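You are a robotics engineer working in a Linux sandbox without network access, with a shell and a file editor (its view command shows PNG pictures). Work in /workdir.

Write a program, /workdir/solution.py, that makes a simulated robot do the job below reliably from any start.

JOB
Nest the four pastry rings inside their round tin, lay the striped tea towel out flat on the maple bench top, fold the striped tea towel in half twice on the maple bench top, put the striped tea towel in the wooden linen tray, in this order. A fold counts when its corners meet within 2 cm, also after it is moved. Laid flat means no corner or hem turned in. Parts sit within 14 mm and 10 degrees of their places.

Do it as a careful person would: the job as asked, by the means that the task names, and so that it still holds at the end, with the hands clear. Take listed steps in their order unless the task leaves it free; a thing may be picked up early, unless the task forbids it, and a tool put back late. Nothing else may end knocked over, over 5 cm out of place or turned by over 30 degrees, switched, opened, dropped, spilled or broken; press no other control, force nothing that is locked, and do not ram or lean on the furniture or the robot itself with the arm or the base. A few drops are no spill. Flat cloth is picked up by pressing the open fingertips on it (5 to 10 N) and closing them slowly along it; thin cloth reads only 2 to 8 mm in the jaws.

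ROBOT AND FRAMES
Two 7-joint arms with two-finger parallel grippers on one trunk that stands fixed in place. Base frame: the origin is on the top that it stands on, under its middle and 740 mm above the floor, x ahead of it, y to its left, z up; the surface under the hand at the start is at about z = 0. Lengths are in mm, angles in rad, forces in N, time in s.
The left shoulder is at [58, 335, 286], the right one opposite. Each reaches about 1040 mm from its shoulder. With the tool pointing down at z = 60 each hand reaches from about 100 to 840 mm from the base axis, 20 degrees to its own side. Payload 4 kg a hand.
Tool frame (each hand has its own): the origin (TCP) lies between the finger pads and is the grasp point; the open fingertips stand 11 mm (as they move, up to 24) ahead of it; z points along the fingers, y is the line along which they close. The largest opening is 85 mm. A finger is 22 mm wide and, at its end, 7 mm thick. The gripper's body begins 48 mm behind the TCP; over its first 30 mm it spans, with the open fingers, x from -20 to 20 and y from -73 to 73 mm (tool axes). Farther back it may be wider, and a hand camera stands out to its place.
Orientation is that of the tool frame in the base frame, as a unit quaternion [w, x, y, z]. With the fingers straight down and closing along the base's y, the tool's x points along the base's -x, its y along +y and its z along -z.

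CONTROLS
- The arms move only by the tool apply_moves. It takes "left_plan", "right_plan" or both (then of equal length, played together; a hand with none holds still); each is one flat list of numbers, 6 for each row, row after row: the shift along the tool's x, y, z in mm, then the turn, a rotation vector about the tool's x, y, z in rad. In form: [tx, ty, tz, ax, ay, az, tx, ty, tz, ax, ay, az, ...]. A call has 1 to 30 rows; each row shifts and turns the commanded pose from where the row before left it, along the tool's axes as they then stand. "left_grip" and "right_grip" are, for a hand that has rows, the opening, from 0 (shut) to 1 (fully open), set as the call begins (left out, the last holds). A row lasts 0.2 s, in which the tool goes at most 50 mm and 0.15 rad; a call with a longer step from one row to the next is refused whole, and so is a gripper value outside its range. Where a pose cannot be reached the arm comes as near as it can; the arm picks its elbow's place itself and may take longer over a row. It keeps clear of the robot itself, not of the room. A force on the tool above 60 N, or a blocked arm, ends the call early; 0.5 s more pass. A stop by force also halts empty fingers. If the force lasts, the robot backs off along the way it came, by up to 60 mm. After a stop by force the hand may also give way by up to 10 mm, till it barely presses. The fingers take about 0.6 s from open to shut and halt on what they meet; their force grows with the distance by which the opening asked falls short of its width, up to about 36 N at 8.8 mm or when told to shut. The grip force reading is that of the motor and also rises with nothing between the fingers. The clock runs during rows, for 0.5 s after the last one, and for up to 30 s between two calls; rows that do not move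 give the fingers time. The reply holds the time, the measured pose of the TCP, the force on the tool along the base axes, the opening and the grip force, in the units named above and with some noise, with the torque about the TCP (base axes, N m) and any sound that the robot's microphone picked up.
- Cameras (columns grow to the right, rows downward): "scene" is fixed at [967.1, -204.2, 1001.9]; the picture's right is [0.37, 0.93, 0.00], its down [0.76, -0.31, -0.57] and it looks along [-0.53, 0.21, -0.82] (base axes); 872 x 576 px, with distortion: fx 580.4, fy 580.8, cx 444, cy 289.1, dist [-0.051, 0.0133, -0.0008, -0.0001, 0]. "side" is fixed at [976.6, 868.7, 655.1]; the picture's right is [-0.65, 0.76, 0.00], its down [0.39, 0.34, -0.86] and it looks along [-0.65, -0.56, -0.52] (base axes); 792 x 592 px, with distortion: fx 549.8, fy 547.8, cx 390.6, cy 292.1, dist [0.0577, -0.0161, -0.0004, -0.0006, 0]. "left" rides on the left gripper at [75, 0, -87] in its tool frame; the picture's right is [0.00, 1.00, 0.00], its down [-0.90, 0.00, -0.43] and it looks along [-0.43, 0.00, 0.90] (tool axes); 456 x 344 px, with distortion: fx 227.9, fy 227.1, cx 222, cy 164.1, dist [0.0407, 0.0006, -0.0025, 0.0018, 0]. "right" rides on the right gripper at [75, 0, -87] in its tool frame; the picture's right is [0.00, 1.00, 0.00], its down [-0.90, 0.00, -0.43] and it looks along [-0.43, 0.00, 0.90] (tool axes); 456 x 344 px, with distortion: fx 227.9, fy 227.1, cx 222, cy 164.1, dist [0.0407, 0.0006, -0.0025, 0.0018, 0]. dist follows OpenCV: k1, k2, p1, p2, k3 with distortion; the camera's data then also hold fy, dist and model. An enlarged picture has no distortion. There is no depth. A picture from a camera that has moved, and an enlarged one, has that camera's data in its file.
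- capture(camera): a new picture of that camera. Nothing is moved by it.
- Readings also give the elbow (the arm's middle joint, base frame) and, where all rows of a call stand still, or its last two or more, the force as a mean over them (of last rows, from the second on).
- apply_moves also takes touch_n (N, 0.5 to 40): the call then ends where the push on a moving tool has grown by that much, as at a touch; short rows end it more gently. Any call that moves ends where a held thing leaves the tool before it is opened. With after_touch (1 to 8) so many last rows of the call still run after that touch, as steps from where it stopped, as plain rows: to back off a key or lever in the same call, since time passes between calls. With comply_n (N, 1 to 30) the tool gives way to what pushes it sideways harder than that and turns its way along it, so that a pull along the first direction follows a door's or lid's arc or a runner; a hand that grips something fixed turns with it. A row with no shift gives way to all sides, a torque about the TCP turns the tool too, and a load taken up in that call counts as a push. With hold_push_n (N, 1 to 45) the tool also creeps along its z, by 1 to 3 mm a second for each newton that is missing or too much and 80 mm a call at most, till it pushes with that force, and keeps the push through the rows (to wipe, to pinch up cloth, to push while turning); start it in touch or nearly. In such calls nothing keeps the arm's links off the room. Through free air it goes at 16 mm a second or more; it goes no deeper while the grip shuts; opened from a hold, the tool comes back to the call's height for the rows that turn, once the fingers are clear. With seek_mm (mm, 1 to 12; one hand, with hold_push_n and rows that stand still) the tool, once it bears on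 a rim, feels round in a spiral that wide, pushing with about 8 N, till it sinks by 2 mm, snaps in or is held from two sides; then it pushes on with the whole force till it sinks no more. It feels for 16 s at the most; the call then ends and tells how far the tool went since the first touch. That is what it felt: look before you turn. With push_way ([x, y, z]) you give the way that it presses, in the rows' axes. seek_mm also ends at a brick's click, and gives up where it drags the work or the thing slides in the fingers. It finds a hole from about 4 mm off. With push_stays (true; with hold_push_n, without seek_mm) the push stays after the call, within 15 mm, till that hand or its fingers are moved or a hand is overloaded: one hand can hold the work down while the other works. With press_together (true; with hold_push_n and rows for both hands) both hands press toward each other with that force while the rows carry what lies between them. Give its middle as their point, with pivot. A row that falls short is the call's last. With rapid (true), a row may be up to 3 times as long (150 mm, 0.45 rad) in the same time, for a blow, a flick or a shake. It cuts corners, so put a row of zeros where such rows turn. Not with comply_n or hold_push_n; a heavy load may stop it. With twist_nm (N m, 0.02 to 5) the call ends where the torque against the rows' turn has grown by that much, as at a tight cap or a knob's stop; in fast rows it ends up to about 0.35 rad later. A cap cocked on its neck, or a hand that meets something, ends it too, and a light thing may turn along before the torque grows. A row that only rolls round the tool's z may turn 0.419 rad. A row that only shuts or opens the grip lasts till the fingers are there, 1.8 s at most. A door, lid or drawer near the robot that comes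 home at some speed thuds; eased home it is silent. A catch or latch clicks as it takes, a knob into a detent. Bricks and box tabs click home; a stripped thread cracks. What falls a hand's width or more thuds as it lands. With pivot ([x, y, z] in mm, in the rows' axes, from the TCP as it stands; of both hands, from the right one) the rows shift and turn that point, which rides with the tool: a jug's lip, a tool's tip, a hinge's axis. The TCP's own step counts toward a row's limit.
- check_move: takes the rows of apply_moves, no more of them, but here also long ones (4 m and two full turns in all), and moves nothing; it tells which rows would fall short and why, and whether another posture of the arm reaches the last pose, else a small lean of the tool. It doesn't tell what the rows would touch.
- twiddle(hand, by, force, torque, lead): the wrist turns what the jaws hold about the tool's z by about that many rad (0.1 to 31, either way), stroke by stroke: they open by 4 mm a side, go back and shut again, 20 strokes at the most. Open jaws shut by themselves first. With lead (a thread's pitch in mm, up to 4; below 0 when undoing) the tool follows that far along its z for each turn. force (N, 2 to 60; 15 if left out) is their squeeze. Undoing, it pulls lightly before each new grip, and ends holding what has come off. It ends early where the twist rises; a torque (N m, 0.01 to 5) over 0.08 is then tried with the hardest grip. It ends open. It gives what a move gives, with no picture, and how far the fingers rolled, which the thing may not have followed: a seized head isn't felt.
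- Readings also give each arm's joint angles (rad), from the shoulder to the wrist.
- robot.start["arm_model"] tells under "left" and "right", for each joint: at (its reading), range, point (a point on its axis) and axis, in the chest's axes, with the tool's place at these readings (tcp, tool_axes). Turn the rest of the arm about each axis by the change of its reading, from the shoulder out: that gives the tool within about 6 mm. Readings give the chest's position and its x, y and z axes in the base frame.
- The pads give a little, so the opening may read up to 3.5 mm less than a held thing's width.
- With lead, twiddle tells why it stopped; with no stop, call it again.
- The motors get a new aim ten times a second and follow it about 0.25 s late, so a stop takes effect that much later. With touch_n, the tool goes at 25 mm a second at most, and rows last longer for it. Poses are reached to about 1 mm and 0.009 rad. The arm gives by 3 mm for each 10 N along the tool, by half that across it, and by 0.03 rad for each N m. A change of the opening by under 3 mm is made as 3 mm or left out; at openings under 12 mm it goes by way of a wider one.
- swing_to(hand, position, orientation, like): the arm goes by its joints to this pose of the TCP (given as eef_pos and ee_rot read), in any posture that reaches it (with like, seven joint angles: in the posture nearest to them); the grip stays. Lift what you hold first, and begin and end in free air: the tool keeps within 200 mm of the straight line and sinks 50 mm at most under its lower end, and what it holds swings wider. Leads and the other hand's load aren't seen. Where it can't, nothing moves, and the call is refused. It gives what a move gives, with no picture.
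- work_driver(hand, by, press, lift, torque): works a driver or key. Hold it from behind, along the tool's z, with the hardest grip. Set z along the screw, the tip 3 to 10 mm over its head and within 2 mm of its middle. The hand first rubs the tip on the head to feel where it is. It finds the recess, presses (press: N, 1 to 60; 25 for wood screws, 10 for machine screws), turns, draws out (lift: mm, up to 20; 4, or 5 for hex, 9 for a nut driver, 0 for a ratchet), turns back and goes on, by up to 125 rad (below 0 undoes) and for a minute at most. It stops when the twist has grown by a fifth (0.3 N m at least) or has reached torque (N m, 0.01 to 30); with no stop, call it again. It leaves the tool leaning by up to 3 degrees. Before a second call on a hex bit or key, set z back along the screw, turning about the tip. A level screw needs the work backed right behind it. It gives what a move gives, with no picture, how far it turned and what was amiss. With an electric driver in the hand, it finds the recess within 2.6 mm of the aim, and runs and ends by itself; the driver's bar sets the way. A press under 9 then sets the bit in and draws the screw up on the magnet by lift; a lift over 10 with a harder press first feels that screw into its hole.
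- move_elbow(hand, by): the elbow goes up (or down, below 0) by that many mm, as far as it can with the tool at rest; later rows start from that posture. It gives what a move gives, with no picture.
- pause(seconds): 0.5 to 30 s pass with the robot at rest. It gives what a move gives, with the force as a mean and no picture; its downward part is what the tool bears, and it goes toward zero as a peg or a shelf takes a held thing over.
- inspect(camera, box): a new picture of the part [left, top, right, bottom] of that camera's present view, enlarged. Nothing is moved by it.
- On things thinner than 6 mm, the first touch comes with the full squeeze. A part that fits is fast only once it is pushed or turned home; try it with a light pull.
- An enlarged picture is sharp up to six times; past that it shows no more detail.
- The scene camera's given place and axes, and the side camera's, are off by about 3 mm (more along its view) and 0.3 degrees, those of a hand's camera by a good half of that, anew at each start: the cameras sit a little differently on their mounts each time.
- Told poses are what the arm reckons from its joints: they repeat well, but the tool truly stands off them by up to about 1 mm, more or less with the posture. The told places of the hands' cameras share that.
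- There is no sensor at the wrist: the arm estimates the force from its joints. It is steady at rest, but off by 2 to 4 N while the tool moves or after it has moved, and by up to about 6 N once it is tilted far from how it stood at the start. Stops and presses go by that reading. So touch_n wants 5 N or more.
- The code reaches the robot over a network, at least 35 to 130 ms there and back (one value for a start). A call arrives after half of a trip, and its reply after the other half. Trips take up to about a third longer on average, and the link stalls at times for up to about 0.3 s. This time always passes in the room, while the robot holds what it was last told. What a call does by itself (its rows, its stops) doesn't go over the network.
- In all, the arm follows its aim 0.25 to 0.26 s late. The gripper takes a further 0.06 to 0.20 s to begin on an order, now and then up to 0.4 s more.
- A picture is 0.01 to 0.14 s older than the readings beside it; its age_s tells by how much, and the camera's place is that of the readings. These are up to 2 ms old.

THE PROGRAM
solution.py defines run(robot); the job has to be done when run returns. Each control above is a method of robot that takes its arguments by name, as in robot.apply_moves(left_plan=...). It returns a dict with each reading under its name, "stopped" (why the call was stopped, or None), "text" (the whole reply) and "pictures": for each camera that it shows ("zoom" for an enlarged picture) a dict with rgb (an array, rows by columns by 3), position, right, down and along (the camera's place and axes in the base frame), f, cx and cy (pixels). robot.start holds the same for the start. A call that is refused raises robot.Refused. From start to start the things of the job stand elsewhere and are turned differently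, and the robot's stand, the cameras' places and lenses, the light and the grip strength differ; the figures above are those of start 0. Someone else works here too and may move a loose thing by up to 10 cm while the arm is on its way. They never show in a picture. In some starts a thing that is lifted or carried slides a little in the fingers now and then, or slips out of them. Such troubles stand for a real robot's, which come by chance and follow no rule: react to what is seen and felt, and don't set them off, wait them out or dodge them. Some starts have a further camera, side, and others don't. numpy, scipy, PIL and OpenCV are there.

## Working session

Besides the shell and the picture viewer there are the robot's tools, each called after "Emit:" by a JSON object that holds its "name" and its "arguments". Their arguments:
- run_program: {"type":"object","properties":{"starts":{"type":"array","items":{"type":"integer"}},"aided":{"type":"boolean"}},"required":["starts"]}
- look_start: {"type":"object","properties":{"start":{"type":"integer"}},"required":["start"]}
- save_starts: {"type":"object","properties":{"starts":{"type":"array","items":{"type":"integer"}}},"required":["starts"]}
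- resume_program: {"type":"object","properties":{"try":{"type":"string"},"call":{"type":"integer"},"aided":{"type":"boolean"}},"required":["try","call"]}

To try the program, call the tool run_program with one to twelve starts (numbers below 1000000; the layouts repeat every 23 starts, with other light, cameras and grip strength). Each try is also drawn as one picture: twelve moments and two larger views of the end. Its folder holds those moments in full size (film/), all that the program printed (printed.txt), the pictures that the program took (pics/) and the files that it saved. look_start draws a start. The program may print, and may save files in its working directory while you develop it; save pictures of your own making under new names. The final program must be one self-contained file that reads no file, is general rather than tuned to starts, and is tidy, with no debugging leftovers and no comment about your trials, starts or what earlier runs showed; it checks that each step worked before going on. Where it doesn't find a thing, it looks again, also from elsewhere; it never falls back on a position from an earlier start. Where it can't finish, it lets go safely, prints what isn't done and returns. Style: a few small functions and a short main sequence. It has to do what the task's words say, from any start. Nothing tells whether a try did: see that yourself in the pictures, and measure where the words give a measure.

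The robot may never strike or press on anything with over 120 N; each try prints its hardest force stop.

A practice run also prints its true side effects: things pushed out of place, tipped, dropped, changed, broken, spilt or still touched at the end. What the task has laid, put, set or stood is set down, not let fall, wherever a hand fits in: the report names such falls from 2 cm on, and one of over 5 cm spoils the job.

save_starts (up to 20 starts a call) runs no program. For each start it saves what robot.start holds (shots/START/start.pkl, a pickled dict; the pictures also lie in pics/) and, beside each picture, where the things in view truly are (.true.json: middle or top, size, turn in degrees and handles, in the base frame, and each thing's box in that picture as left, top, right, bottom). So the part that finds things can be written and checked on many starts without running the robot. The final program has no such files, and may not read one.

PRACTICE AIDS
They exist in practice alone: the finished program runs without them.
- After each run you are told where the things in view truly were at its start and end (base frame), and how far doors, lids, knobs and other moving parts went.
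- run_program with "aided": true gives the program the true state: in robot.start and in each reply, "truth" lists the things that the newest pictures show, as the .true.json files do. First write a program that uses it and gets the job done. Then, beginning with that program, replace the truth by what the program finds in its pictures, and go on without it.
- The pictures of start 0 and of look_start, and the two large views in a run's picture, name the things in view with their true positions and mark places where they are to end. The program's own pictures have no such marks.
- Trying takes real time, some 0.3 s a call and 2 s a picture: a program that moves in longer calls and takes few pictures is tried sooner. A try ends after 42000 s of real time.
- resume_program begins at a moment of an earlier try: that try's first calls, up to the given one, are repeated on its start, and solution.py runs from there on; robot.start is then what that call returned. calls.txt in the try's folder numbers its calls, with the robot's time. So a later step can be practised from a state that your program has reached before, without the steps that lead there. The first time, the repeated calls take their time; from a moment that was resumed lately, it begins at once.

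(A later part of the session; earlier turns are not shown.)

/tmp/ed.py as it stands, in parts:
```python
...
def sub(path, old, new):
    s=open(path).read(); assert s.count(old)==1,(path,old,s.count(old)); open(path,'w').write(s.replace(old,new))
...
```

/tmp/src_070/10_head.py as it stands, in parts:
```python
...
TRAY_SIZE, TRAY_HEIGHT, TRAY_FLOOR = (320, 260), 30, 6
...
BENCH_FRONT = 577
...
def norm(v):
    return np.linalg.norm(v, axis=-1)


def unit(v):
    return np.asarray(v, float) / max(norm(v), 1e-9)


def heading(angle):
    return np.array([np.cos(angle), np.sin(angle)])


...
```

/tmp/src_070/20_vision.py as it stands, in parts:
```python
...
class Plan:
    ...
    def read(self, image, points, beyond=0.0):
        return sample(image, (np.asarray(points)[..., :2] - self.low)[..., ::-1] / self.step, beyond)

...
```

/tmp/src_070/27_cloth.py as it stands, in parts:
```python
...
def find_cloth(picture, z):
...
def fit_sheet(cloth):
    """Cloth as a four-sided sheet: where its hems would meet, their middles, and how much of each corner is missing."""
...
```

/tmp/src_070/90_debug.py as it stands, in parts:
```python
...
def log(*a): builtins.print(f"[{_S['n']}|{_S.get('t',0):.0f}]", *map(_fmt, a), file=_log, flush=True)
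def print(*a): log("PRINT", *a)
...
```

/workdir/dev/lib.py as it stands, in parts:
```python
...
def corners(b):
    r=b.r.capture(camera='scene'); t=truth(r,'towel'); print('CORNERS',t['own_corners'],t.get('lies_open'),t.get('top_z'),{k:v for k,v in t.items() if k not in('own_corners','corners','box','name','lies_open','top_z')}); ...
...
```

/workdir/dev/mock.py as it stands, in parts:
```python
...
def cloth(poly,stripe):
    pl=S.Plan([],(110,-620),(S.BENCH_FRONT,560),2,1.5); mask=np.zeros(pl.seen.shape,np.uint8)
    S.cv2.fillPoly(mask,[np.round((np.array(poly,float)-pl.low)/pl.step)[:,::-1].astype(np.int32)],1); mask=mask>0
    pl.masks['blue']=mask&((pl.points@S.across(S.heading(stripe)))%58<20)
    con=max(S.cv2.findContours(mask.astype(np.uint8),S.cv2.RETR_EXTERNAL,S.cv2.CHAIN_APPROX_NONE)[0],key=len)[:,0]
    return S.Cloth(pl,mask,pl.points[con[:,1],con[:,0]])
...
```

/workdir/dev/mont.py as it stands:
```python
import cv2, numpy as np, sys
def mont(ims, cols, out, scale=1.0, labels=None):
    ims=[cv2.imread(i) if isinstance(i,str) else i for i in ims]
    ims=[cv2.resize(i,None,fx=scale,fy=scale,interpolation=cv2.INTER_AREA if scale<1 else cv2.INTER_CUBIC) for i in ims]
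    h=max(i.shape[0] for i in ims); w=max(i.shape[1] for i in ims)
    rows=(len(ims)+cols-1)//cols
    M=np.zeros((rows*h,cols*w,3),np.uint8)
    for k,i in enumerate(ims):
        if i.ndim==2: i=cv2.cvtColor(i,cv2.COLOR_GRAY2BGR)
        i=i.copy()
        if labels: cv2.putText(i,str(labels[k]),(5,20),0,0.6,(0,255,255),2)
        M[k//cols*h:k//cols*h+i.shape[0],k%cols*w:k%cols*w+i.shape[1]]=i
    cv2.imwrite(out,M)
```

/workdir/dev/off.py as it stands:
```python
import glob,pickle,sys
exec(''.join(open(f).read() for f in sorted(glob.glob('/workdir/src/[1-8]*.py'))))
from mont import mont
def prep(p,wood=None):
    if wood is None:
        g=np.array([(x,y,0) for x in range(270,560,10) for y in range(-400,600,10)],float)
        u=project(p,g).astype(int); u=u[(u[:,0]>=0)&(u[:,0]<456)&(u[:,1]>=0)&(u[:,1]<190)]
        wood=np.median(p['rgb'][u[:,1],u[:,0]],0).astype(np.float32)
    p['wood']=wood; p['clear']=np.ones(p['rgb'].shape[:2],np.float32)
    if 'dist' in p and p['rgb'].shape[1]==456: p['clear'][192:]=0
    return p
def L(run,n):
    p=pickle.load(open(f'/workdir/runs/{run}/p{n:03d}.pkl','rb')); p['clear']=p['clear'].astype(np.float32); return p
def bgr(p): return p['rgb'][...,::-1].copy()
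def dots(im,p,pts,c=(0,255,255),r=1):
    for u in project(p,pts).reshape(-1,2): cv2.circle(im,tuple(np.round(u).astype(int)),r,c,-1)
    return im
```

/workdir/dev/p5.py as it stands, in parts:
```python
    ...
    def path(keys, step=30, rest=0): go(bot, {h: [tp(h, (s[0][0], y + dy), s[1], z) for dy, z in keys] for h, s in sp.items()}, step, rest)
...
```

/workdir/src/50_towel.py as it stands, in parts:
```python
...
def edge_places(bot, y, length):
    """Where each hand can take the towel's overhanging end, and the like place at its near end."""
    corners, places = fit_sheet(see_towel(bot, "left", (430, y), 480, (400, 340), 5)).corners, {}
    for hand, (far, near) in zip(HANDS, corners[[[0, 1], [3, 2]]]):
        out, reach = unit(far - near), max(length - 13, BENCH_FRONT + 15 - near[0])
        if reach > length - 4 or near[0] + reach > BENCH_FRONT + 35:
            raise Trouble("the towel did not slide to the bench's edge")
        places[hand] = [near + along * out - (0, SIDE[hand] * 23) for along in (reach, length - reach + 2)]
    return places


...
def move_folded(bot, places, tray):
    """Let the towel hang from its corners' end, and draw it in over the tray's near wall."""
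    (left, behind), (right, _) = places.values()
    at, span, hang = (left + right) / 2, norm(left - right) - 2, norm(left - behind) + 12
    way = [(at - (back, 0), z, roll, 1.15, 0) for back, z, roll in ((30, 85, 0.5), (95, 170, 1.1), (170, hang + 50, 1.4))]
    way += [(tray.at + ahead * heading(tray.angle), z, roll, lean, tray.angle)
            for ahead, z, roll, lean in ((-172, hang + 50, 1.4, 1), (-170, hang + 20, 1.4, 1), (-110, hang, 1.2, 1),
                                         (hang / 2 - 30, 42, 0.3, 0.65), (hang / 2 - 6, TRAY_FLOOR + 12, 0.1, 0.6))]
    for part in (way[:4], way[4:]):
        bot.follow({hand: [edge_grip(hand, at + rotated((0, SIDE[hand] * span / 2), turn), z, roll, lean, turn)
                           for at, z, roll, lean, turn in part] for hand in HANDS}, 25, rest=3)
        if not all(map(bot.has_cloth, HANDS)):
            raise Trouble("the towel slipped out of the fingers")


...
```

```bash
cd /workdir && cat runs/073_start143/log.txt | cut -c1-230 | sed -n '18,200p' | grep -v "mv r\["
```

```text
[14|328]    mv l[603,220,6] F[1,0,0] w56.1/0.0 j[-0.4,1.5,-0.5] r[597,-12,7] F[1,-3,-3] w56.3/0.1 j[0.2,1.4,0.3] 5
[15|329]    mv l[603,222,12] F[1,-2,-2] w16.1/0.1 j[-0.5,1.4,-0.5] r[597,-12,12] F[1,-3,-3] w16.5/0.0 j[0.2,1.4,0.3] 1
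[16|331]    mv l[603,222,12] F[1,-2,-1] w2.4/22.1 j[-0.5,1.4,-0.5] r[598,-11,14] F[1,-3,0] w2.9/22.4 j[0.2,1.4,0.3] 1
[17|339]    mv l[297,226,35] F[1,-2,1] w2.4/22.2 j[-1.1,1.3,-1.0] r[288,-2,33] F[1,1,-3] w2.9/22.0 j[-0.2,1.1,-0.8] 24
[17|339] STEP withdraw
[18|340]    mv l[298,226,40] F[0,0,-1] w24.4/0.1 j[-1.1,1.3,-1.0] r[289,-3,37] F[1,-2,-4] w23.5/0.0 j[-0.2,1.1,-0.8] 4
[19|342]    mv l[302,256,136] F[0,-1,-2] w24.4/0.1 j[-1.3,1.2,-1.4] r[293,-33,134] F[0,-3,-3] w23.5/0.1 j[-0.5,1.0,-1.2] 8
[20|344]    mv l[302,256,250] F[0,-1,0] w24.4/0.1 j[-1.4,1.0,-1.7] 3
[21|352]     swing_to
[22|359]    mv l[350,105,257] F[-1,0,0] w84.7/0.0 j[0.1,0.3,-0.8] r[402,-439,330] F[-1,1,-1] w23.5/0.1 j[-0.9,0.2,-0.7] 30
[23|359] SEEN open 0.26 top 22 area 0.25 miss [3,2,0,4] len [166,238,163,236] pairs 12,10 all 14 T [[277,1,11],[270,-9,10],[269,-8,5],[268,1,1]] S [[444,225],[279,233],[270,-5],[433,-11]]
[23|359] < top_shortfall 6.02
[26|361] < measure_wooden Rect([374.0, -344.0] 0.0 [320, 260]) TRUE [[371.00,-344.00,15.00],0]
[26|361] STEP slide_tray
[34|374] < measure_wooden Rect([398.0, -230.0] 0.0 [320, 260]) TRUE [[396.00,-229.00,15.00],0]
[34|374] STEP lay_in_tray
[34|374] STEP turn_to_edge
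[34|374] STEP slide_cloth
[35|378]    mv l[360,183,30] F[-1,0,0] w56.1/0.1 j[0.2,0.6,-0.4] r[354,47,30] F[1,0,0] w56.1/0.0 j[1.0,0.8,0.1] 15
[36|381]    mv l[359,183,23] F[-2,1,8] w56.8/1.0 j[0.2,0.6,-0.4] r[355,48,23] F[1,0,7] w57.6/2.4 j[1.0,0.8,0.1] 5
[37|387]    mv l[420,112,22] F[-2,3,8] w56.8/1.3 j[0.6,0.7,0.0] r[554,102,22] F[-2,-4,8] w58.1/2.4 j[0.6,1.1,-0.2] 30
[38|389]    mv l[421,106,22] F[-3,2,9] w56.8/1.8 j[0.6,0.7,0.0] r[557,107,22] F[1,0,9] w57.6/2.4 j[0.6,1.1,-0.2] 1
[39|390]    mv l[419,106,27] F[-1,1,-1] w56.1/0.0 j[0.6,0.7,0.0] r[555,105,24] F[1,0,1] w56.3/0.6 j[0.6,1.1,-0.2] 1
[40|391]    mv l[420,105,27] F[-2,0,-1] w66.0/0.1 j[0.6,0.7,0.0] r[555,105,24] F[0,0,0] w66.4/0.1 j[0.6,1.1,-0.2] 1
[41|392]    mv l[420,106,97] F[-1,0,0] w66.0/0.0 j[0.6,0.5,0.1] r[555,105,94] F[1,1,2] w66.4/0.0 j[0.6,1.1,-0.2] 3
[42|393]    mv l[420,105,120] F[-1,0,0] w66.0/0.0 j[0.6,0.5,0.1] r[555,105,120] F[-1,1,-1] w66.4/0.1 j[0.6,1.0,-0.2] 1
[43|396]    mv l[444,106,385] F[0,0,-1] w84.7/0.1 j[0.4,0.3,-0.3] r[399,-440,330] F[0,1,-2] w66.4/0.0 j[-0.4,0.1,-0.0] 14
[44|396] SEEN open 0.26 top 23 area 0.22 miss [0,3,1,0] len [200,165,200,161] pairs 13,14 all 21 T [[607,30,3],[613,22,-5],[611,22,-10],[598,22,-14]] S [[577,184],[377,191],[377,26],[577,24]]
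[44|396] < edge_places {left:[[601.1, 160.5],[392.0, 167.7]],right:[[601.2, 46.2],[392.0, 48.8]]}
[45|396] STEP take_overhang
[46|401]    mv l[618,232,8] F[0,0,0] w56.1/0.0 j[-0.4,1.5,-0.5] r[617,-26,6] F[2,-2,-2] w56.3/0.0 j[-0.2,1.5,-0.5] 14
[47|403]    mv l[606,182,6] F[0,0,0] w56.1/0.1 j[-0.4,1.4,-0.5] r[607,24,8] F[1,-3,-2] w56.3/0.0 j[-0.1,1.5,-0.5] 5
[48|405]    mv l[606,182,11] F[0,0,0] w16.1/0.1 j[-0.4,1.4,-0.5] r[607,26,12] F[1,-2,-2] w16.5/0.1 j[-0.1,1.4,-0.5] 1
[49|406]    mv l[607,181,12] F[0,-1,0] w10.3/19.6 j[-0.4,1.4,-0.5] r[607,26,14] F[0,0,0] w4.8/22.1 j[-0.1,1.4,-0.5] 1
[50|406] STEP move_folded
[51|413]    mv l[243,-135,284] F[1,-3,0] w4.8/13.5 j[-0.2,0.7,-1.3] r[243,-287,283] F[4,1,-2] w4.4/21.3 j[-1.6,0.7,-1.3] 30
[52|414]    mv l[230,-156,284] F[0,-3,0] w4.8/13.4 j[-0.1,0.7,-1.3] r[231,-308,282] F[2,2,-4] w4.4/21.9 j[-1.7,0.7,-1.3] 4
[54|414] STATE w4.8,4.4 open 0.05 top 291 pairs 11,22 all 24 [[229,-305,280],[231,-306,291],[232,-306,289],[230,-302,267]]
[55|420]    mv l[506,-162,38] F[0,-4,2] w4.8/14.0 j[0.5,1.0,-0.1] r[508,-300,40] F[-1,5,-1] w4.8/21.7 j[-0.5,0.9,-0.4] 21
[57|420] STATE w4.8,4.8 open 0.25 top 43 pairs 10,21 all 24 [[508,-296,36],[515,-299,43],[513,-300,41],[497,-298,27]]
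[57|420] STEP withdraw
[58|422]    mv l[507,-160,44] F[2,0,0] w36.1/0.0 j[0.5,1.0,-0.1] r[507,-301,47] F[0,1,-1] w35.6/0.0 j[-0.6,0.9,-0.4] 5
[60|422] STATE w36.1,35.6 open 0.26 top 38 pairs 9,26 all 29 [[510,-301,34],[518,-304,38],[518,-307,34],[499,-304,16]]
[61|425]    mv l[513,-138,147] F[-1,0,0] w36.1/0.0 j[0.5,0.8,-0.0] r[512,-323,150] F[-1,0,-1] w35.6/0.0 j[-0.6,0.8,-0.5] 8
[63|425] STATE w36.1,35.6 open 0.26 top 29 pairs 11,24 all 27 [[512,-307,26],[521,-312,29],[520,-313,25],[505,-309,7]]
[64|429]    mv l[300,642,328] F[-1,-1,-1] w85.1/0.0 j[-0.3,0.2,0.8] 18
[66|432] < measure_wooden Rect([398.0, -228.0] 0.0 [320, 260]) TRUE [[396.00,-229.00,15.00],0]
[67|434]    mv l[300,641,330] F[-1,-1,-1] w85.1/0.1 j[-0.3,0.2,0.8] r[398,-228,306] F[3,2,-3] w84.7/0.1 j[-0.1,0.2,-0.5] 4
[68|434] SEEN open 0.26 top 29 area 0.25 miss [5,1,2,3] len [231,164,234,168] pairs 11,24 all 27 T [[512,-307,26],[521,-312,29],[520,-313,25],[505,-309,7]] S [[518,-149],[287,-151],[287,-315],[521,-317]]
[68|434] Traceback (most recent call last):
  File "solution.py", line 1791, in run
    try: _run(_Spy(robot))
         ~~~~^^^^^^^^^^^^^
  File "solution.py", line 1891, in _run
    tray = bench.bring_tray(); lay_in_tray(bot, sheet, 105, tray, stripe); scene_shot(bot, (*tray.at, 20), 'end', 400, 300)
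                               ~~~~~~~~~~~^^^^^^^^^^^^^^^^^^^^^^^^^^^^^^^
  File "solution.py", line 1845, in g
    log('STEP', name + (str(a[2]) if name == 'smooth_corner' else a[1][0].upper() if name == 'trail' else '')); r = f(*a, **k)
                                                                                                                    ~^^^^^^^^^
  File "solution.py", line 1674, in lay_in_tray
    if not (lies_square(sheet, FOLDED_SIZE[::-1], 14) and -5 < top_shortfall(sheet, 3, stripe) < 18):
                                                               ~~~~~~~~~~~~~^^^^^^^^^^^^^^^^^^
  File "solution.py", line 1776, in g
    try: r = f(*a, **k)
             ~^^^^^^^^^
  File "solution.py", line 1543, in top_shortfall
    return first_stripe(sheet.cloth, beside, unit(sheet.corners[k + 1] - sheet.corners[k])) - stripe
                                                  ~~~~~~~~~~~~~^^^^^^^
IndexError: index 4 is out of bounds for axis 0 with size 4

[68|434] real 420.99
```

View /workdir/runs/073_start143/exp.png

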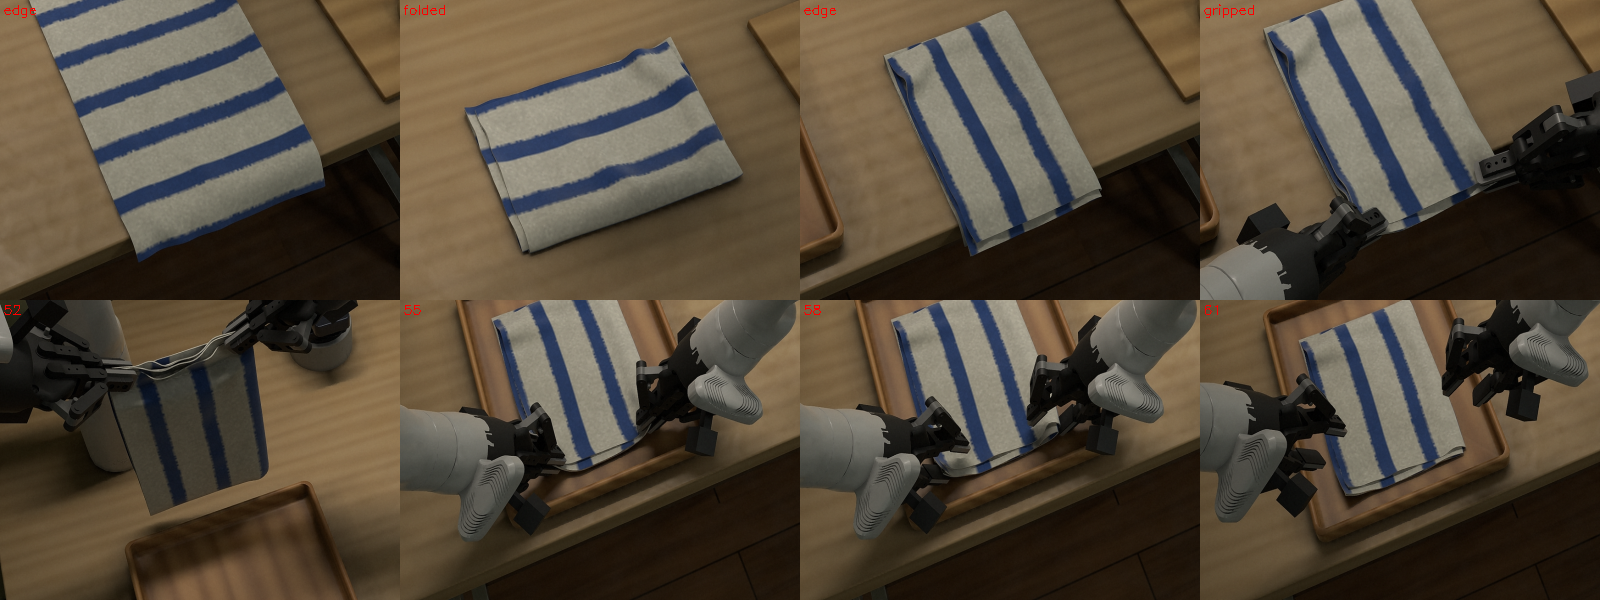

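```bash
cd /workdir && cat > /tmp/e4.py <<'EOF'
exec(open('/tmp/ed.py').read())
T='src/50_towel.py'
sub(T,'unit(sheet.corners[k + 1] - sheet.corners[k])) - stripe','unit(sheet.corners[k - 3] - sheet.corners[k])) - stripe')
sub(T,'''        out, reach = unit(far - near), max(length - 13, BENCH_FRONT + 15 - near[0])
        if reach > length - 4 or near[0] + reach > BENCH_FRONT + 35:
''','''        out, reach = unit(far - near), BENCH_FRONT + 17 - near[0]
        if not 4 < length - reach < 36:
''')
sub(T,'''    at, span, hang = (left + right) / 2, norm(left - right) - 2, norm(left - behind) + 12
    way = [(at - (back, 0), z, roll, 1.15, 0) for back, z, roll in ((30, 85, 0.5), (95, 170, 1.1), (170, hang + 50, 1.4))]
    way += [(tray.at + ahead * heading(tray.angle), z, roll, lean, tray.angle)
            for ahead, z, roll, lean in ((-172, hang + 50, 1.4, 1), (-170, hang + 20, 1.4, 1), (-110, hang, 1.2, 1),
                                         (hang / 2 - 30, 42, 0.3, 0.65), (hang / 2 - 6, TRAY_FLOOR + 12, 0.1, 0.6))]
''','''    at, span, end = (left + right) / 2, norm(left - right) - 8, norm(left - behind) / 2 - 7
    way = [(at - (back, 0), z, roll, 1.15, 0) for back, z, roll in ((30, 85, 0.5), (95, 165, 1.1), (170, 270, 1.4))]
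    way += [(tray.at + ahead * heading(tray.angle), z, roll, lean, tray.angle)
            for ahead, z, roll, lean in ((-172, 270, 1.4, 1), (-170, 240, 1.4, 1), (-110, 218, 1.2, 1),
                                         (end - 24, 48, 0.4, 0.85), (end, TRAY_FLOOR + 19, 0.2, 0.8))]
''')
EOF
python3 /tmp/e4.py; cat dev/sum8.py; for s in 146 150; do echo == $s; grep -E "STEP|SEEN|PINCH|PRINT|span" runs/067_start$s/log.txt | cut -c1-200 | sed 's/ S \[\[.*//' | sed -n '3,75p'; done
```

```text
"""corner offsets in the towel's frame (v away from 2nd crease, u away from 1st crease), relative to the mean; order bottom..top"""
import sys,glob,re,ast,numpy as np
for run in sys.argv[1:]:
  for d in sorted(glob.glob(f'/workdir/runs/{run}_start*'),key=lambda s:int(s.split('start')[1])):
    stage=None;last=None;order=None
    for l in open(d+'/log.txt'):
        m=re.search(r'STEP (\w+)',l)
        if m:
            stage=m.group(1)
            if stage=='fold_across':
                k=[np.argmin(np.linalg.norm(last[0][:,:2]-p,axis=1)) for p in last[1]]; order=[k[3],k[0],k[1],k[2]]
        if ' SEEN ' in l and ' T [[' in l:
            c=np.array(ast.literal_eval(re.search(r' T (\S+)',l).group(1)),float); s=np.array(ast.literal_eval(re.search(r' S (\S+)',l).group(1)),float); last=(c,s)
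            if stage=='fold_across':
                q=c[order]; print(d.split('start')[-1],'F1 far v,u,z',*[f'{x:.0f}' for x in (q[0]-q[1])*[1,-1,1]],'| near',*[f'{x:.0f}' for x in (q[3]-q[2])*[-1,-1,1]],order)
            elif stage in('fold_along','take_middle_line','move_folded','slide_cloth','nudge','smooth_crease') and order and np.ptp(c,axis=0).max()<90:
                q=c[order]; k=np.argmin(np.linalg.norm(s-q[:,:2].mean(0),axis=1)); e=[s[k]-s[k-1],s[k]-s[k-3]]; e.sort(key=np.linalg.norm); v,u=[x/np.linalg.norm(x) for x in e]
                o=q[:,:2]-q[1:3,:2].mean(0); f=lambda a:str(np.round(a).astype(int).tolist()).replace(' ','')
                print('   ',stage[:6],'v',f(o@v),'u',f(o@u),'z',f(q[:,2]-q[:,2].min()),'3D',round(max(np.linalg.norm(a-b) for a in q for b in q)),'2D',round(max(np.linalg.norm((a-b)[:2]) for a in q for b in q)))
== 146
[116|136] STEP set_cloth_down
[124|148] STEP slide_tray
[132|159] STEP spread_towel
[134|162] SEEN open 0.2 top 67 area 0.21 miss [10,2,3,1] len [93,261,56,813] pairs 161,216 all 303 T [[367,25,1],[285,-114,1],[394,-82,23],[488,111,2]]
[144|180] PINCH l2.7/20 
[145|181] STEP trailL
[149|191] SEEN open 0.23 top 308 area 0.10 miss [2,6,12,2] len [110,23,63,553] pairs 320,361 all 389 T [[433,318,45],[444,1,3],[340,34,12],[399,278,272]]
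[161|206] PINCH r5.1/27 jam
[161|206] STEP stretch
[163|212] span 422.63
[163|212] STEP take_long_hem
[166|218] SEEN open 0.44 top 74 area 0.37 miss [0,180,1,5] len [547,182,254,357] pairs 299,414 all 434 T [[397,77,1],[555,-175,35],[298,-85,2],[528,258,32]]
[172|224] SEEN open 0.47 top 68 area 0.35 miss [1,1,2,0] len [74,333,243,320] pairs 292,412 all 430 T [[395,80,1],[544,-171,6],[300,-84,2],[527,258,33]]
[182|238] PINCH r1.6/32 
[193|251] PINCH r2.4/32 
[193|251] STEP lay_inward
[193|251] STEP stretch
[195|255] span 355.77
[210|278] SEEN open 0.96 top 15 area 0.97 miss [1,3,3,1] len [308,474,313,468] pairs 472,471 all 570 T [[585,256,9],[547,-214,1],[229,-189,2],[269,280,5]]
[210|278] STEP draw_into_place
[210|278] STEP slide_cloth
[219|292] SEEN open 0.98 top 16 area 1.00 miss [1,6,2,1] len [336,478,316,469] pairs 473,475 all 578 T [[567,271,9],[548,-202,1],[229,-190,3],[237,285,3]]
[219|292] STEP lay_anew
[229|305] PINCH l2.4/37 r2.4/40 
[229|305] STEP lay_outward
[229|305] STEP stretch
[231|310] span 396.50
[238|323] SEEN open 0.84 top 15 area 0.80 miss [0,16,2,0] len [259,469,266,468] pairs 459,460 all 544 T [[588,284,-63],[583,-175,-54],[309,-178,2],[345,281,1]]
[238|323] STEP draw_into_place
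[238|323] STEP slide_cloth
[247|338] SEEN open 1.0 top 16 area 1.02 miss [4,17,4,3] len [332,477,335,469] pairs 463,465 all 577 T [[565,285,3],[568,-178,1],[233,-187,3],[265,277,1]]
[247|338] STEP smooth_corner1
[258|354] SEEN open 1.0 top 15 area 1.02 miss [3,18,2,3] len [331,476,331,469] pairs 465,465 all 576 T [[550,302,3],[559,-163,1],[226,-174,3],[249,290,1]]
[258|354] STEP lay_anew
[268|377] PINCH l0.0/0 r2.4/41 
[280|391] PINCH l2.7/34 
[280|391] STEP lay_outward
[280|391] STEP stretch
[282|397] span 391.27
[289|410] SEEN open 0.78 top 15 area 0.73 miss [1,17,2,0] len [228,470,250,467] pairs 445,462 all 527 T [[590,274,-93],[584,-170,-66],[326,-172,3],[377,287,1]]
[289|410] STEP draw_into_place
[289|410] STEP slide_cloth
[298|425] SEEN open 1.0 top 16 area 1.02 miss [2,19,2,7] len [335,475,332,471] pairs 459,464 all 575 T [[561,283,11],[563,-176,4],[231,-188,2],[261,275,1]]
[298|425] STEP smooth_corner1
[309|441] SEEN open 0.99 top 16 area 1.01 miss [3,17,3,9] len [331,474,331,469] pairs 455,464 all 568 T [[539,299,16],[549,-156,3],[218,-169,3],[242,294,1]]
[309|441] STEP lay_anew
[319|455] PINCH l0.0/16 r2.4/19 
[330|481] PINCH l2.4/34 
[330|481] STEP lay_outward
[330|481] STEP stretch
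[332|487] span 401.34
[339|499] SEEN open 0.81 top 15 area 0.77 miss [0,20,1,1] len [245,473,257,464] pairs 445,458 all 541 T [[605,268,-65],[596,-177,-59],[318,-186,2],[362,270,1]]
[339|499] STEP draw_into_place
[339|499] STEP slide_cloth
[348|514] SEEN open 0.99 top 18 area 1.02 miss [5,22,2,8] len [332,479,333,473] pairs 454,460 all 571 T [[560,281,14],[553,-173,18],[227,-183,2],[269,275,1]]
[348|514] STEP smooth_corner1
[360|535] SEEN open 0.99 top 17 area 1.02 miss [6,18,2,9] len [326,479,331,476] pairs 458,464 all 573 T [[548,295,11],[546,-163,17],[221,-175,2],[256,288,1]]
[371|553] PINCH l2.4/34 
[372|554] STEP trailL
[377|569] SEEN open 0.25 top 300 area 0.14 miss [3,2,3,6] len [182,116,176,135] pairs 357,378 all 439 T [[501,-46,5],[332,268,25],[396,284,274],[446,26,2]]
[389|584] PINCH r4.1/41 jam
[389|584] STEP stretch
[391|591] span 475.94
[391|591] STEP take_long_hem
[394|596] SEEN open 0.48 top 69 area 0.38 miss [12,5,3,12] len [223,202,264,456] pairs 373,403 all 499 T [[538,-208,40],[345,110,19],[525,291,33],[335,-64,11]]
[400|603] SEEN open 0.55 top 64 area 0.36 miss [3,9,5,2] len [242,205,223,366] pairs 415,401 all 513 T [[588,-212,-45],[339,114,17],[524,291,31],[342,-66,11]]
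[410|617] PINCH r2.4/41 
[410|617] STEP lay_inward
[410|617] STEP stretch
[412|622] span 360.56
[426|645] SEEN open 0.79 top 37 area 0.77 miss [0,11,2,3] len [260,403,312,401] pairs 346,409 all 527 T [[593,-175,-3],[576,171,3],[285,253,1],[262,-155,7]]
[426|645] STEP draw_into_place
[426|645] STEP slide_cloth
== 150
[127|138] STEP set_cloth_down
[137|149] STEP spread_towel
[139|153] SEEN open 0.2 top 55 area 0.21 miss [24,10,18,6] len [227,118,303,70] pairs 153,219 all 302 T [[369,123,1],[308,-17,1],[396,31,22],[478,233,2]]
[149|167] PINCH l2.9/15 
[150|168] STEP trailL
[154|178] SEEN open 0.23 top 318 area 0.10 miss [1,1,16,15] len [128,120,140,99] pairs 267,371 all 371 T [[439,372,45],[444,107,17],[342,104,6],[395,354,275]]
[164|190] PINCH r4.8/15 
[164|190] STEP stretch
[166|195] span 348.00
[169|200] STEP trailR
[173|211] SEEN open 0.23 top 315 area 0.08 miss [6,4,0,75] len [70,110,246,192] pairs 375,377 all 416 T [[536,95,1],[415,-91,303],[350,-126,300],[353,105,2]]
[185|226] PINCH l4.8/24 jam
[185|226] STEP stretch
[187|230] span 347.49
[190|235] STEP trailL
[194|245] SEEN open 0.22 top 320 area 0.08 miss [1,0,1,1] len [167,83,174,1] pairs 233,334 all 342 T [[437,277,176],[394,129,1],[397,129,11],[348,311,287]]
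[204|258] PINCH r3.2/23 
[204|258] STEP stretch
[206|264] span 350.49
[209|269] STEP trailR
[213|279] SEEN open 0.2 top 312 area 0.08 miss [4,0,1,4] len [156,69,148,0] pairs 275,353 all 360 T [[459,105,1],[329,-82,155],[317,-106,256],[450,103,4]]
[223|291] PINCH l3.5/18 
[223|291] STEP stretch
[225|296] span 349.19
[228|301] STEP trailL
[232|311] SEEN open 0.22 top 313 area 0.08 miss [34,18,3,1] len [175,80,67,148] pairs 294,341 all 341 T [[424,404,158],[413,147,15],[326,193,1],[438,365,273]]
[242|323] PINCH r4.5/24 
[242|323] STEP stretch
[244|328] span 339.59
[247|333] STEP trailR
[251|344] SEEN open 0.2 top 316 area 0.05 miss [0,11,71,1545] len [144,157,1660,1640] pairs 307,340 all 341 T [[364,74,12],[475,-115,227],[356,-124,269],[313,89,7]]
[256|358] SEEN open 0.31 top 185 area 0.19 miss [8,3,1,1] len [159,217,131,171] pairs 313,380 all 397 T [[394,162,2],[462,-128,98],[358,-125,134],[320,232,9]]
[266|369] PINCH l4.0/24 
[266|369] STEP stretch
[268|373] span 332.97
[271|377] STEP trailL
[275|387] SEEN open 0.21 top 317 area 0.06 miss [187,11,5,171] len [244,39,193,16] pairs 243,277 all 300 T [[433,345,209],[410,222,1],[363,140,1],[354,297,229]]
[285|398] PINCH r2.9/15 
[285|398] STEP stretch
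[287|403] span 363.24
[287|403] STEP take_long_hem
[290|409] SEEN open 0.49 top 78 area 0.37 miss [2,6,3,3] len [140,219,289,380] pairs 379,336 all 397 T [[557,324,2],[341,12,1],[532,-70,39],[460,256,2]]
[296|416] SEEN open 0.5 top 78 area 0.39 miss [1,7,21,1] len [113,326,230,337] pairs 378,347 all 413 T [[557,324,1],[344,12,1],[515,-87,3],[460,256,2]]
[306|430] PINCH r2.4/23 
[306|430] STEP lay_inward
[306|430] STEP stretch
[308|435] span 355.65
[322|456] SEEN open 0.53 top 36 area 0.54 miss [144,8,32,23] len [220,403,351,590] pairs 378,435 all 435 T [[363,304,1],[305,-70,1],[586,12,1],[227,258,4]]
[332|469] PINCH l6.1/14 
[333|470] STEP trailL
[337|481] SEEN open 0.23 top 327 area 0.08 miss [5,0,22,10] len [189,80,122,118] pairs 272,356 all 356 T [[406,332,221],[332,191,1],[376,116,3],[365,384,237]]
[351|500] PINCH r3.2/6 jamjam
[351|500] STEP stretch
[353|505] span 360.65
[353|505] STEP take_long_hem
[356|511] SEEN open 0.5 top 87 area 0.37 miss [18,16,3,1] len [131,262,282,312] pairs 334,407 all 407 T [[523,274,12],[312,15,1],[515,-80,27],[446,321,20]]
[362|517] SEEN open 0.51 top 87 area 0.45 miss [0,12,24,3] len [128,334,276,361] pairs 334,418 all 418 T [[523,275,12],[314,15,1],[504,-93,4],[446,321,20]]
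[372|530] PINCH r2.4/15 
[372|530] STEP lay_inward
[372|530] STEP stretch
[374|536] span 368.87
[389|558] SEEN open 0.5 top 34 area 0.52 miss [2,20,24,19] len [92,452,321,430] pairs 391,405 all 405 T [[362,326,1],[329,-64,3],[584,7,1],[278,272,1]]
[399|571] PINCH l6.4/24 
[400|572] STEP trailL
[404|582] SEEN open 0.18 top 314 area 0.03 miss [3,11,6,13] len [94,63,74,29] pairs 295,307 all 342 T [[433,371,253],[390,224,1],[404,139,3],[350,330,237]]
[416|605] PINCH r3.2/3 jam
[416|605] STEP stretch
[418|610] span 355.99
[421|616] STEP trailR
[425|626] SEEN open 0.26 top 301 area 0.18 miss [11,12,3,0] len [113,199,186,216] pairs 342,340 all 454 T [[400,248,12],[408,-94,26],[373,-115,284],[376,73,1]]
[435|639] PINCH l3.2/24 
[435|639] STEP stretch
[437|645] span 482.04
```

```bash
cd /workdir && ls runs | sed 's/_start.*//' | sort | uniq -c | awk '$1>3' | tr '\n' ' '; cat > dev/sum9.py <<'EOF'
"""spreading sequences"""
import sys,glob,re
N={'trailL':'t','trailR':'t','take_long_hem':'H','lay_inward':'I','lay_outward':'O','draw_into_place':'D','lay_anew':'+','fold_across':'F1','fold_along':'F2','turn_to_edge':'T','nudge':'n','turn_over':'V'}
for run in sys.argv[1:]:
  for d in sorted(glob.glob(f'/workdir/runs/{run}_start*'),key=lambda s:int(s.split('start')[1])):
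    out=[];stage=None;t=0
    for l in open(d+'/log.txt'):
        m=re.match(r'\[\d+\|(\d+)\]',l)
        if m: t=int(m.group(1))
        m=re.search(r'STEP (\w+)',l)
        if m:
            s=m.group(1)
            if s in N: out.append(N[s]+(f'@{t}' if s=='fold_across' else '')); stage=N[s]
            elif s.startswith('smooth_corner'): out.append('s'+s[-1]); stage='s'
            elif s=='spread_towel': out.append(f'|{t}')
        m=re.search(r'\] span (\d+)',l)
        if m and stage=='t': out[-1]+=m.group(1)
        m=re.search(r'SEEN open (\S+) .*area (\S+) miss \[(\S+)\]',l)
        if m and stage in('I','O','D','s'): out.append(f'({m.group(3)}'+(f' a{m.group(2)}' if float(m.group(2))<0.95 else '')+')')
        if 'PRINT' in l: out.append('!'+l.split('PRINT')[1].strip()[-38:])
    print(run,d.split('start')[-1],' '.join(out),f'={t}')
EOF
python3 dev/sum9.py 067 065 063 061 060 059 058 | cut -c1-520
```

```text
      6 006      12 007       4 008       4 009      12 010       6 011       6 012       5 013      10 014       9 017      12 019      12 020      12 023      12 025      12 029      12 043      12 049       8 054       8 065      12 067 067 140 |196 t438 H I (0,11,8,0 a0.87) D (1,7,7,4 a0.94) + O (1,3,2,0 a0.80) D (8,5,4,10) F1@368 F2 !corners of the second fold do not meet |542 t299 t292 t292 t253 t221 t399 H I (12,7,2,4 a0.79) D !, fold it twice and put it in the tray =916
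067 141 !ng again: the fingers did not get hold |187 t462 H I (1,4,10,3 a0.89) D (1,5,9,3) F1@312 F2 !ingers did not get hold of both layers |480 t482 H I (1,10,2,1 a0.65) t481 H I (5,5,1,0 a0.93) D !, fold it twice and put it in the tray =704
067 142 |164 t415 H I (3,0,1,3 a0.93) D (0,1,1,5) F1@276 F2 ! towel did not stay folded in the tray |477 t192 t204 t237 t393 H I (1,6,15,19 a0.44) !, fold it twice and put it in the tray =788
067 143 |159 t475 H I (3,1,0,3 a0.94) D (1,3,1,3) F1@274 F2 =435
067 144 |149 t436 H I (0,8,9,2 a0.88) D (4,6,10,1 a0.90) + O (0,2,8,1 a0.67) t425 H I (2,3,4,10) D (5,4,2,13) + I (5,15,2,10) D (6,18,1,13) s1 (5,3,1,12) + I (3,4,3,15) D (5,5,3,13) s3 (5,5,3,2) F1@612 F2 !, fold it twice and put it in the tray =747
067 145 |206 t442 H I (0,2,1,1 a0.92) D (1,4,1,11) + I (1,1,4,9) D (1,3,4,11) s3 (2,2,4,2) F1@419 F2 n =678
067 146 |159 t422 H I (1,3,3,1) D (1,6,2,1) + O (0,16,2,0 a0.80) D (4,17,4,3) s1 (3,18,2,3) + O (1,17,2,0 a0.73) D (2,19,2,7) s1 (3,17,3,9) + O (0,20,1,1 a0.77) D (5,22,2,8) s1 (6,18,2,9) t475 H I (0,11,2,3 a0.77) D !, fold it twice and put it in the tray =677
067 147 |168 t449 H I (0,1,3,1 a0.94) D (1,1,4,7) F1@289 F2 n =497
067 148 !ain: the tin's rim is not clearly seen !ain: the tin's rim is not clearly seen !ain: the tin's rim is not clearly seen !ain: the tin's rim is not clearly seen !ain: the tin's rim is not clearly seen !ain: the tin's rim is not clearly seen !he fingers met something on the way in !he fingers met something on the way in !he fingers met something on the way in !he fingers met something on the way in !ain: the tin's rim is not clearly seen !he fingers met something on the way in !ain: the tin's rim is not clear
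067 149 |178 t448 H I (0,3,2,0 a0.92) D (0,4,3,4) F1@289 F2 ! towel did not stay folded in the tray |470 t180 t244 t481 H I (0,11,8,1 a0.89) D !, fold it twice and put it in the tray =703
067 150 |149 t348 t347 t350 t349 t339 t332 t363 H I (144,8,32,23 a0.54) t360 H I (2,20,24,19 a0.52) t355 t482 H I (2,10,3,6) D !, fold it twice and put it in the tray =718
067 151 |144 t413 H I (2,3,2,0 a0.93) D (0,4,0,1) F1@258 F2 !ingers did not get hold of both layers |417 t482 H I (1,14,10,4) D (2,15,11,4) + O (0,7,6,0 a0.80) D (4,8,7,6) F1@566 F2 !, fold it twice and put it in the tray =697
065 132 |171 t481 H I (1,6,5,5 a0.90) D (2,8,1,4) O (1,2,0,0 a0.75) D (4,2,3,11 a0.94) s3 (2,2,3,3) I (0,14,14,2 a0.68) t471 H I (2,0,12,4) D (4,4,12,5) O (1,2,12,1 a0.84) D (13,2,15,1) s2 (12,1,13,2) I (2,68,11,1 a0.66) t406 H I (1,9,10,7 a0.82) D (1,4,10,6 a0.85) O (1,19,5,1 a0.72) D (7,11,5,8) s1 (7,14,6,10 a0.94) I !, fold it twice and put it in the tray =833
065 133 |162 t426 H I (0,11,5,1 a0.90) D (1,2,1,1) F1@284 F2 ! towel did not stay folded in the tray !e hands would come too near each other |444 t161 t210 t210 t305 t295 t288 t357 t390 H I (0,4,6,2) D !, fold it twice and put it in the tray =942
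065 134 |154 t479 H I (0,9,1,3 a0.94) D (1,7,1,6) F1@265 F2 =424
065 135 |150 t428 H I (1,13,2,5 a0.92) D (0,4,3,1) D (1,3,4,3) O (0,18,2,1 a0.73) D (0,3,3,2) D (1,4,2,2) I (4,11,22,2 a0.66) t431 H I (8,18,2,1 a0.62) t391 H I (24,9,5,11 a0.62) t415 H I (9,12,6,1 a0.65) !, fold it twice and put it in the tray =824
065 136 |160 t448 H I (1,13,10,1 a0.86) D (1,10,9,3 a0.93) O (0,6,0,0 a0.69) D (0,3,1,8) I (5,15,9,7 a0.68) s1 (4,8,5,6 a0.70) O (1,1,7,2 a0.80) D (7,1,8,4) F1@446 F2 ! towel did not stay folded in the tray !e hands would come too near each other |604 t !the towel: the towel hangs in a bundle |687 t217 t483 H I (2,3,3,3) D !, fold it twice and put it in the tray =883
065 137 !ng again: the fingers did not get hold |178 t333 t485 H I (3,37,6,0 a0.72) D (2,36,9,8 a0.75) t471 H I (2,9,5,2 a0.83) D (8,3,6,5 a0.87) O (1,2,2,0 a0.81) D (10,4,1,2) F1@511 F2 !corners of the second fold do not meet |617 t206 t418 H I (8,0,17,2 a0.82) t479 H I (18,6,15,4 a0.86) D !, fold it twice and put it in the tray =889
065 138 !ng again: the fingers did not get hold |179 t434 H I (0,10,11,1 a0.45) t432 H I (10,7,57,1 a0.67) t480 H I (0,3,6,7) D (4,4,6,5) F1@519 F2 n =699
065 139 |163 t483 H I (0,4,4,9 a0.94) D (2,1,5,9) F1@295 F2 !ers did not get hold of both open hems |353 t207 t304 t286 t287 t282 t285 t280 t469 H I (0,5,2,0 a0.67) !, fold it twice and put it in the tray =852
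063 127 !ers did not get hold of both open hems =209
061 127  =214
060 124  =229
059 127  =230
058 124  =214
```

```bash
cd /workdir && cat > dev/bulge.py <<'EOF'
import sys; sys.path.insert(0,'/workdir/dev')
from off import *
import re,os
for run in sys.argv[1:]:
  for d in sorted(glob.glob(f'/workdir/runs/{run}_start*')):
    stage=None; lines=open(d+'/log.txt').read().split('\n'); out=[]
    for i,l in enumerate(lines):
        m=re.search(r'STEP (\w+)',l)
        if m and m.group(1) not in('slide_cloth','withdraw','stretch','slide_tray'): stage=m.group(1)
        m=re.match(r'\[(\d+)\|\d+\] SEEN open (\S+).*miss (\S+) .* all (\d+)',l)
        if not m or stage in('trailL','trailR','take_long_hem','spread_towel',None,'push_over_edge','turn_to_edge','lay_inward','lay_outward'): continue
        n=int(m.group(1))
        if not os.path.exists(f'{d}/p{n:03d}.pkl'): continue
        z={'draw_into_place':2,'fold_across':5,'move_folded':13,'nudge':13,'smooth_crease':13}.get(stage,2 if 'smooth' in stage else 7)
        s=fit_sheet(find_cloth(L(d.split('/')[-1],n),z))
        poly=np.stack([s.corners,s.hems],1).reshape(-1,2).astype(np.float32)
        dist=np.array([cv2.pointPolygonTest(poly,tuple(map(float,p)),True) for p in s.cloth.outline])
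        out.append(f"{stage[:9]}#{n} o{m.group(2)} m{s.missing.max():.0f} out{-dist.min():.0f} in{dist.max():.0f}"+(f" all{m.group(4)}" if int(m.group(4))<200 else ''))
    print(d[-12:],' | '.join(out))
EOF
python3 dev/bulge.py 067 068 069 070 073
```

```text
067_start140 draw_into#221 o0.92 m7 out6 in8 | draw_into#249 o0.99 m10 out3 in8 | fold_acro#268 o0.5 m10 out4 in7 | take_midd#335 o0.28 m16 out7 in13 all52
067_start141 draw_into#234 o0.96 m9 out4 in9 | fold_acro#253 o0.5 m6 out3 in4
067_start142 draw_into#216 o0.98 m5 out3 in4 | fold_acro#235 o0.5 m6 out7 in3 | take_midd#264 o0.27 m11 out7 in8 all26 | move_fold#303 o0.26 m10 out5 in9 all23 | smooth_cr#320 o0.27 m11 out4 in10 all26
067_start143 draw_into#199 o1.0 m3 out4 in4 | fold_acro#218 o0.5 m2 out6 in2 | take_midd#247 o0.26 m2 out5 in3 all17 | move_fold#286 o0.25 m4 out5 in3 all12
067_start144 draw_into#210 o0.88 m10 out6 in23 | draw_into#312 o0.96 m13 out3 in10 | draw_into#359 o0.98 m18 out11 in14 | smooth_co#371 o1.0 m12 out4 in8 | draw_into#419 o0.99 m13 out3 in9 | smooth_co#430 o1.0 m5 out2 in4 | fold_acro#449 o0.52 m3 out4 in3 | take_midd#516 o0.27 m5 out10 in4 all46
067_start145 draw_into#234 o0.99 m11 out3 in8 | draw_into#282 o0.99 m11 out4 in8 | smooth_co#293 o1.0 m4 out3 in2 | fold_acro#312 o0.51 m4 out4 in3 | take_midd#379 o0.26 m3 out4 in3 all18 | move_fold#419 o0.25 m5 out2 in4 all11 | smooth_cr#437 o0.25 m8 out2 in6 all11 | nudge#448 o0.26 m7 out3 in5 all11
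067_start146 draw_into#219 o0.98 m6 out4 in4 | draw_into#247 o1.0 m17 out3 in13 | smooth_co#258 o1.0 m18 out3 in13 | draw_into#298 o1.0 m19 out3 in15 | smooth_co#309 o0.99 m17 out3 in13 | draw_into#348 o0.99 m22 out4 in17 | smooth_co#360 o0.99 m18 out4 in13
067_start147 draw_into#206 o0.99 m7 out5 in5 | fold_acro#225 o0.51 m4 out7 in3 | take_midd#254 o0.26 m6 out5 in5 all21 | move_fold#295 o0.25 m11 out3 in8 all16 | smooth_cr#313 o0.26 m11 out2 in10 all20 | nudge#323 o0.26 m10 out3 in9 all18
067_start148 
067_start149 draw_into#219 o1.0 m4 out3 in3 | fold_acro#239 o0.51 m4 out5 in3 | take_midd#268 o0.27 m7 out7 in5 all21 | move_fold#308 o0.26 m9 out2 in8 all20
067_start150 
067_start151 draw_into#200 o0.98 m4 out3 in2 | fold_acro#219 o0.5 m3 out6 in3 | draw_into#366 o0.97 m15 out6 in11 | draw_into#395 o0.98 m8 out3 in6 | fold_acro#414 o0.5 m6 out4 in5
068_start143 
069_start143 
070_start143 take_far_#22 o0.26 m4 out4 in3 all13 | move_fold#63 o0.25 m6 out6 in7 all40 | smooth_cr#80 o0.26 m6 out5 in8 all42
073_start143 fold_alon#11 o0.5 m3 out5 in3 | take_over#23 o0.26 m4 out3 in3 all14 | move_fold#68 o0.26 m5 out2 in3 all27
```

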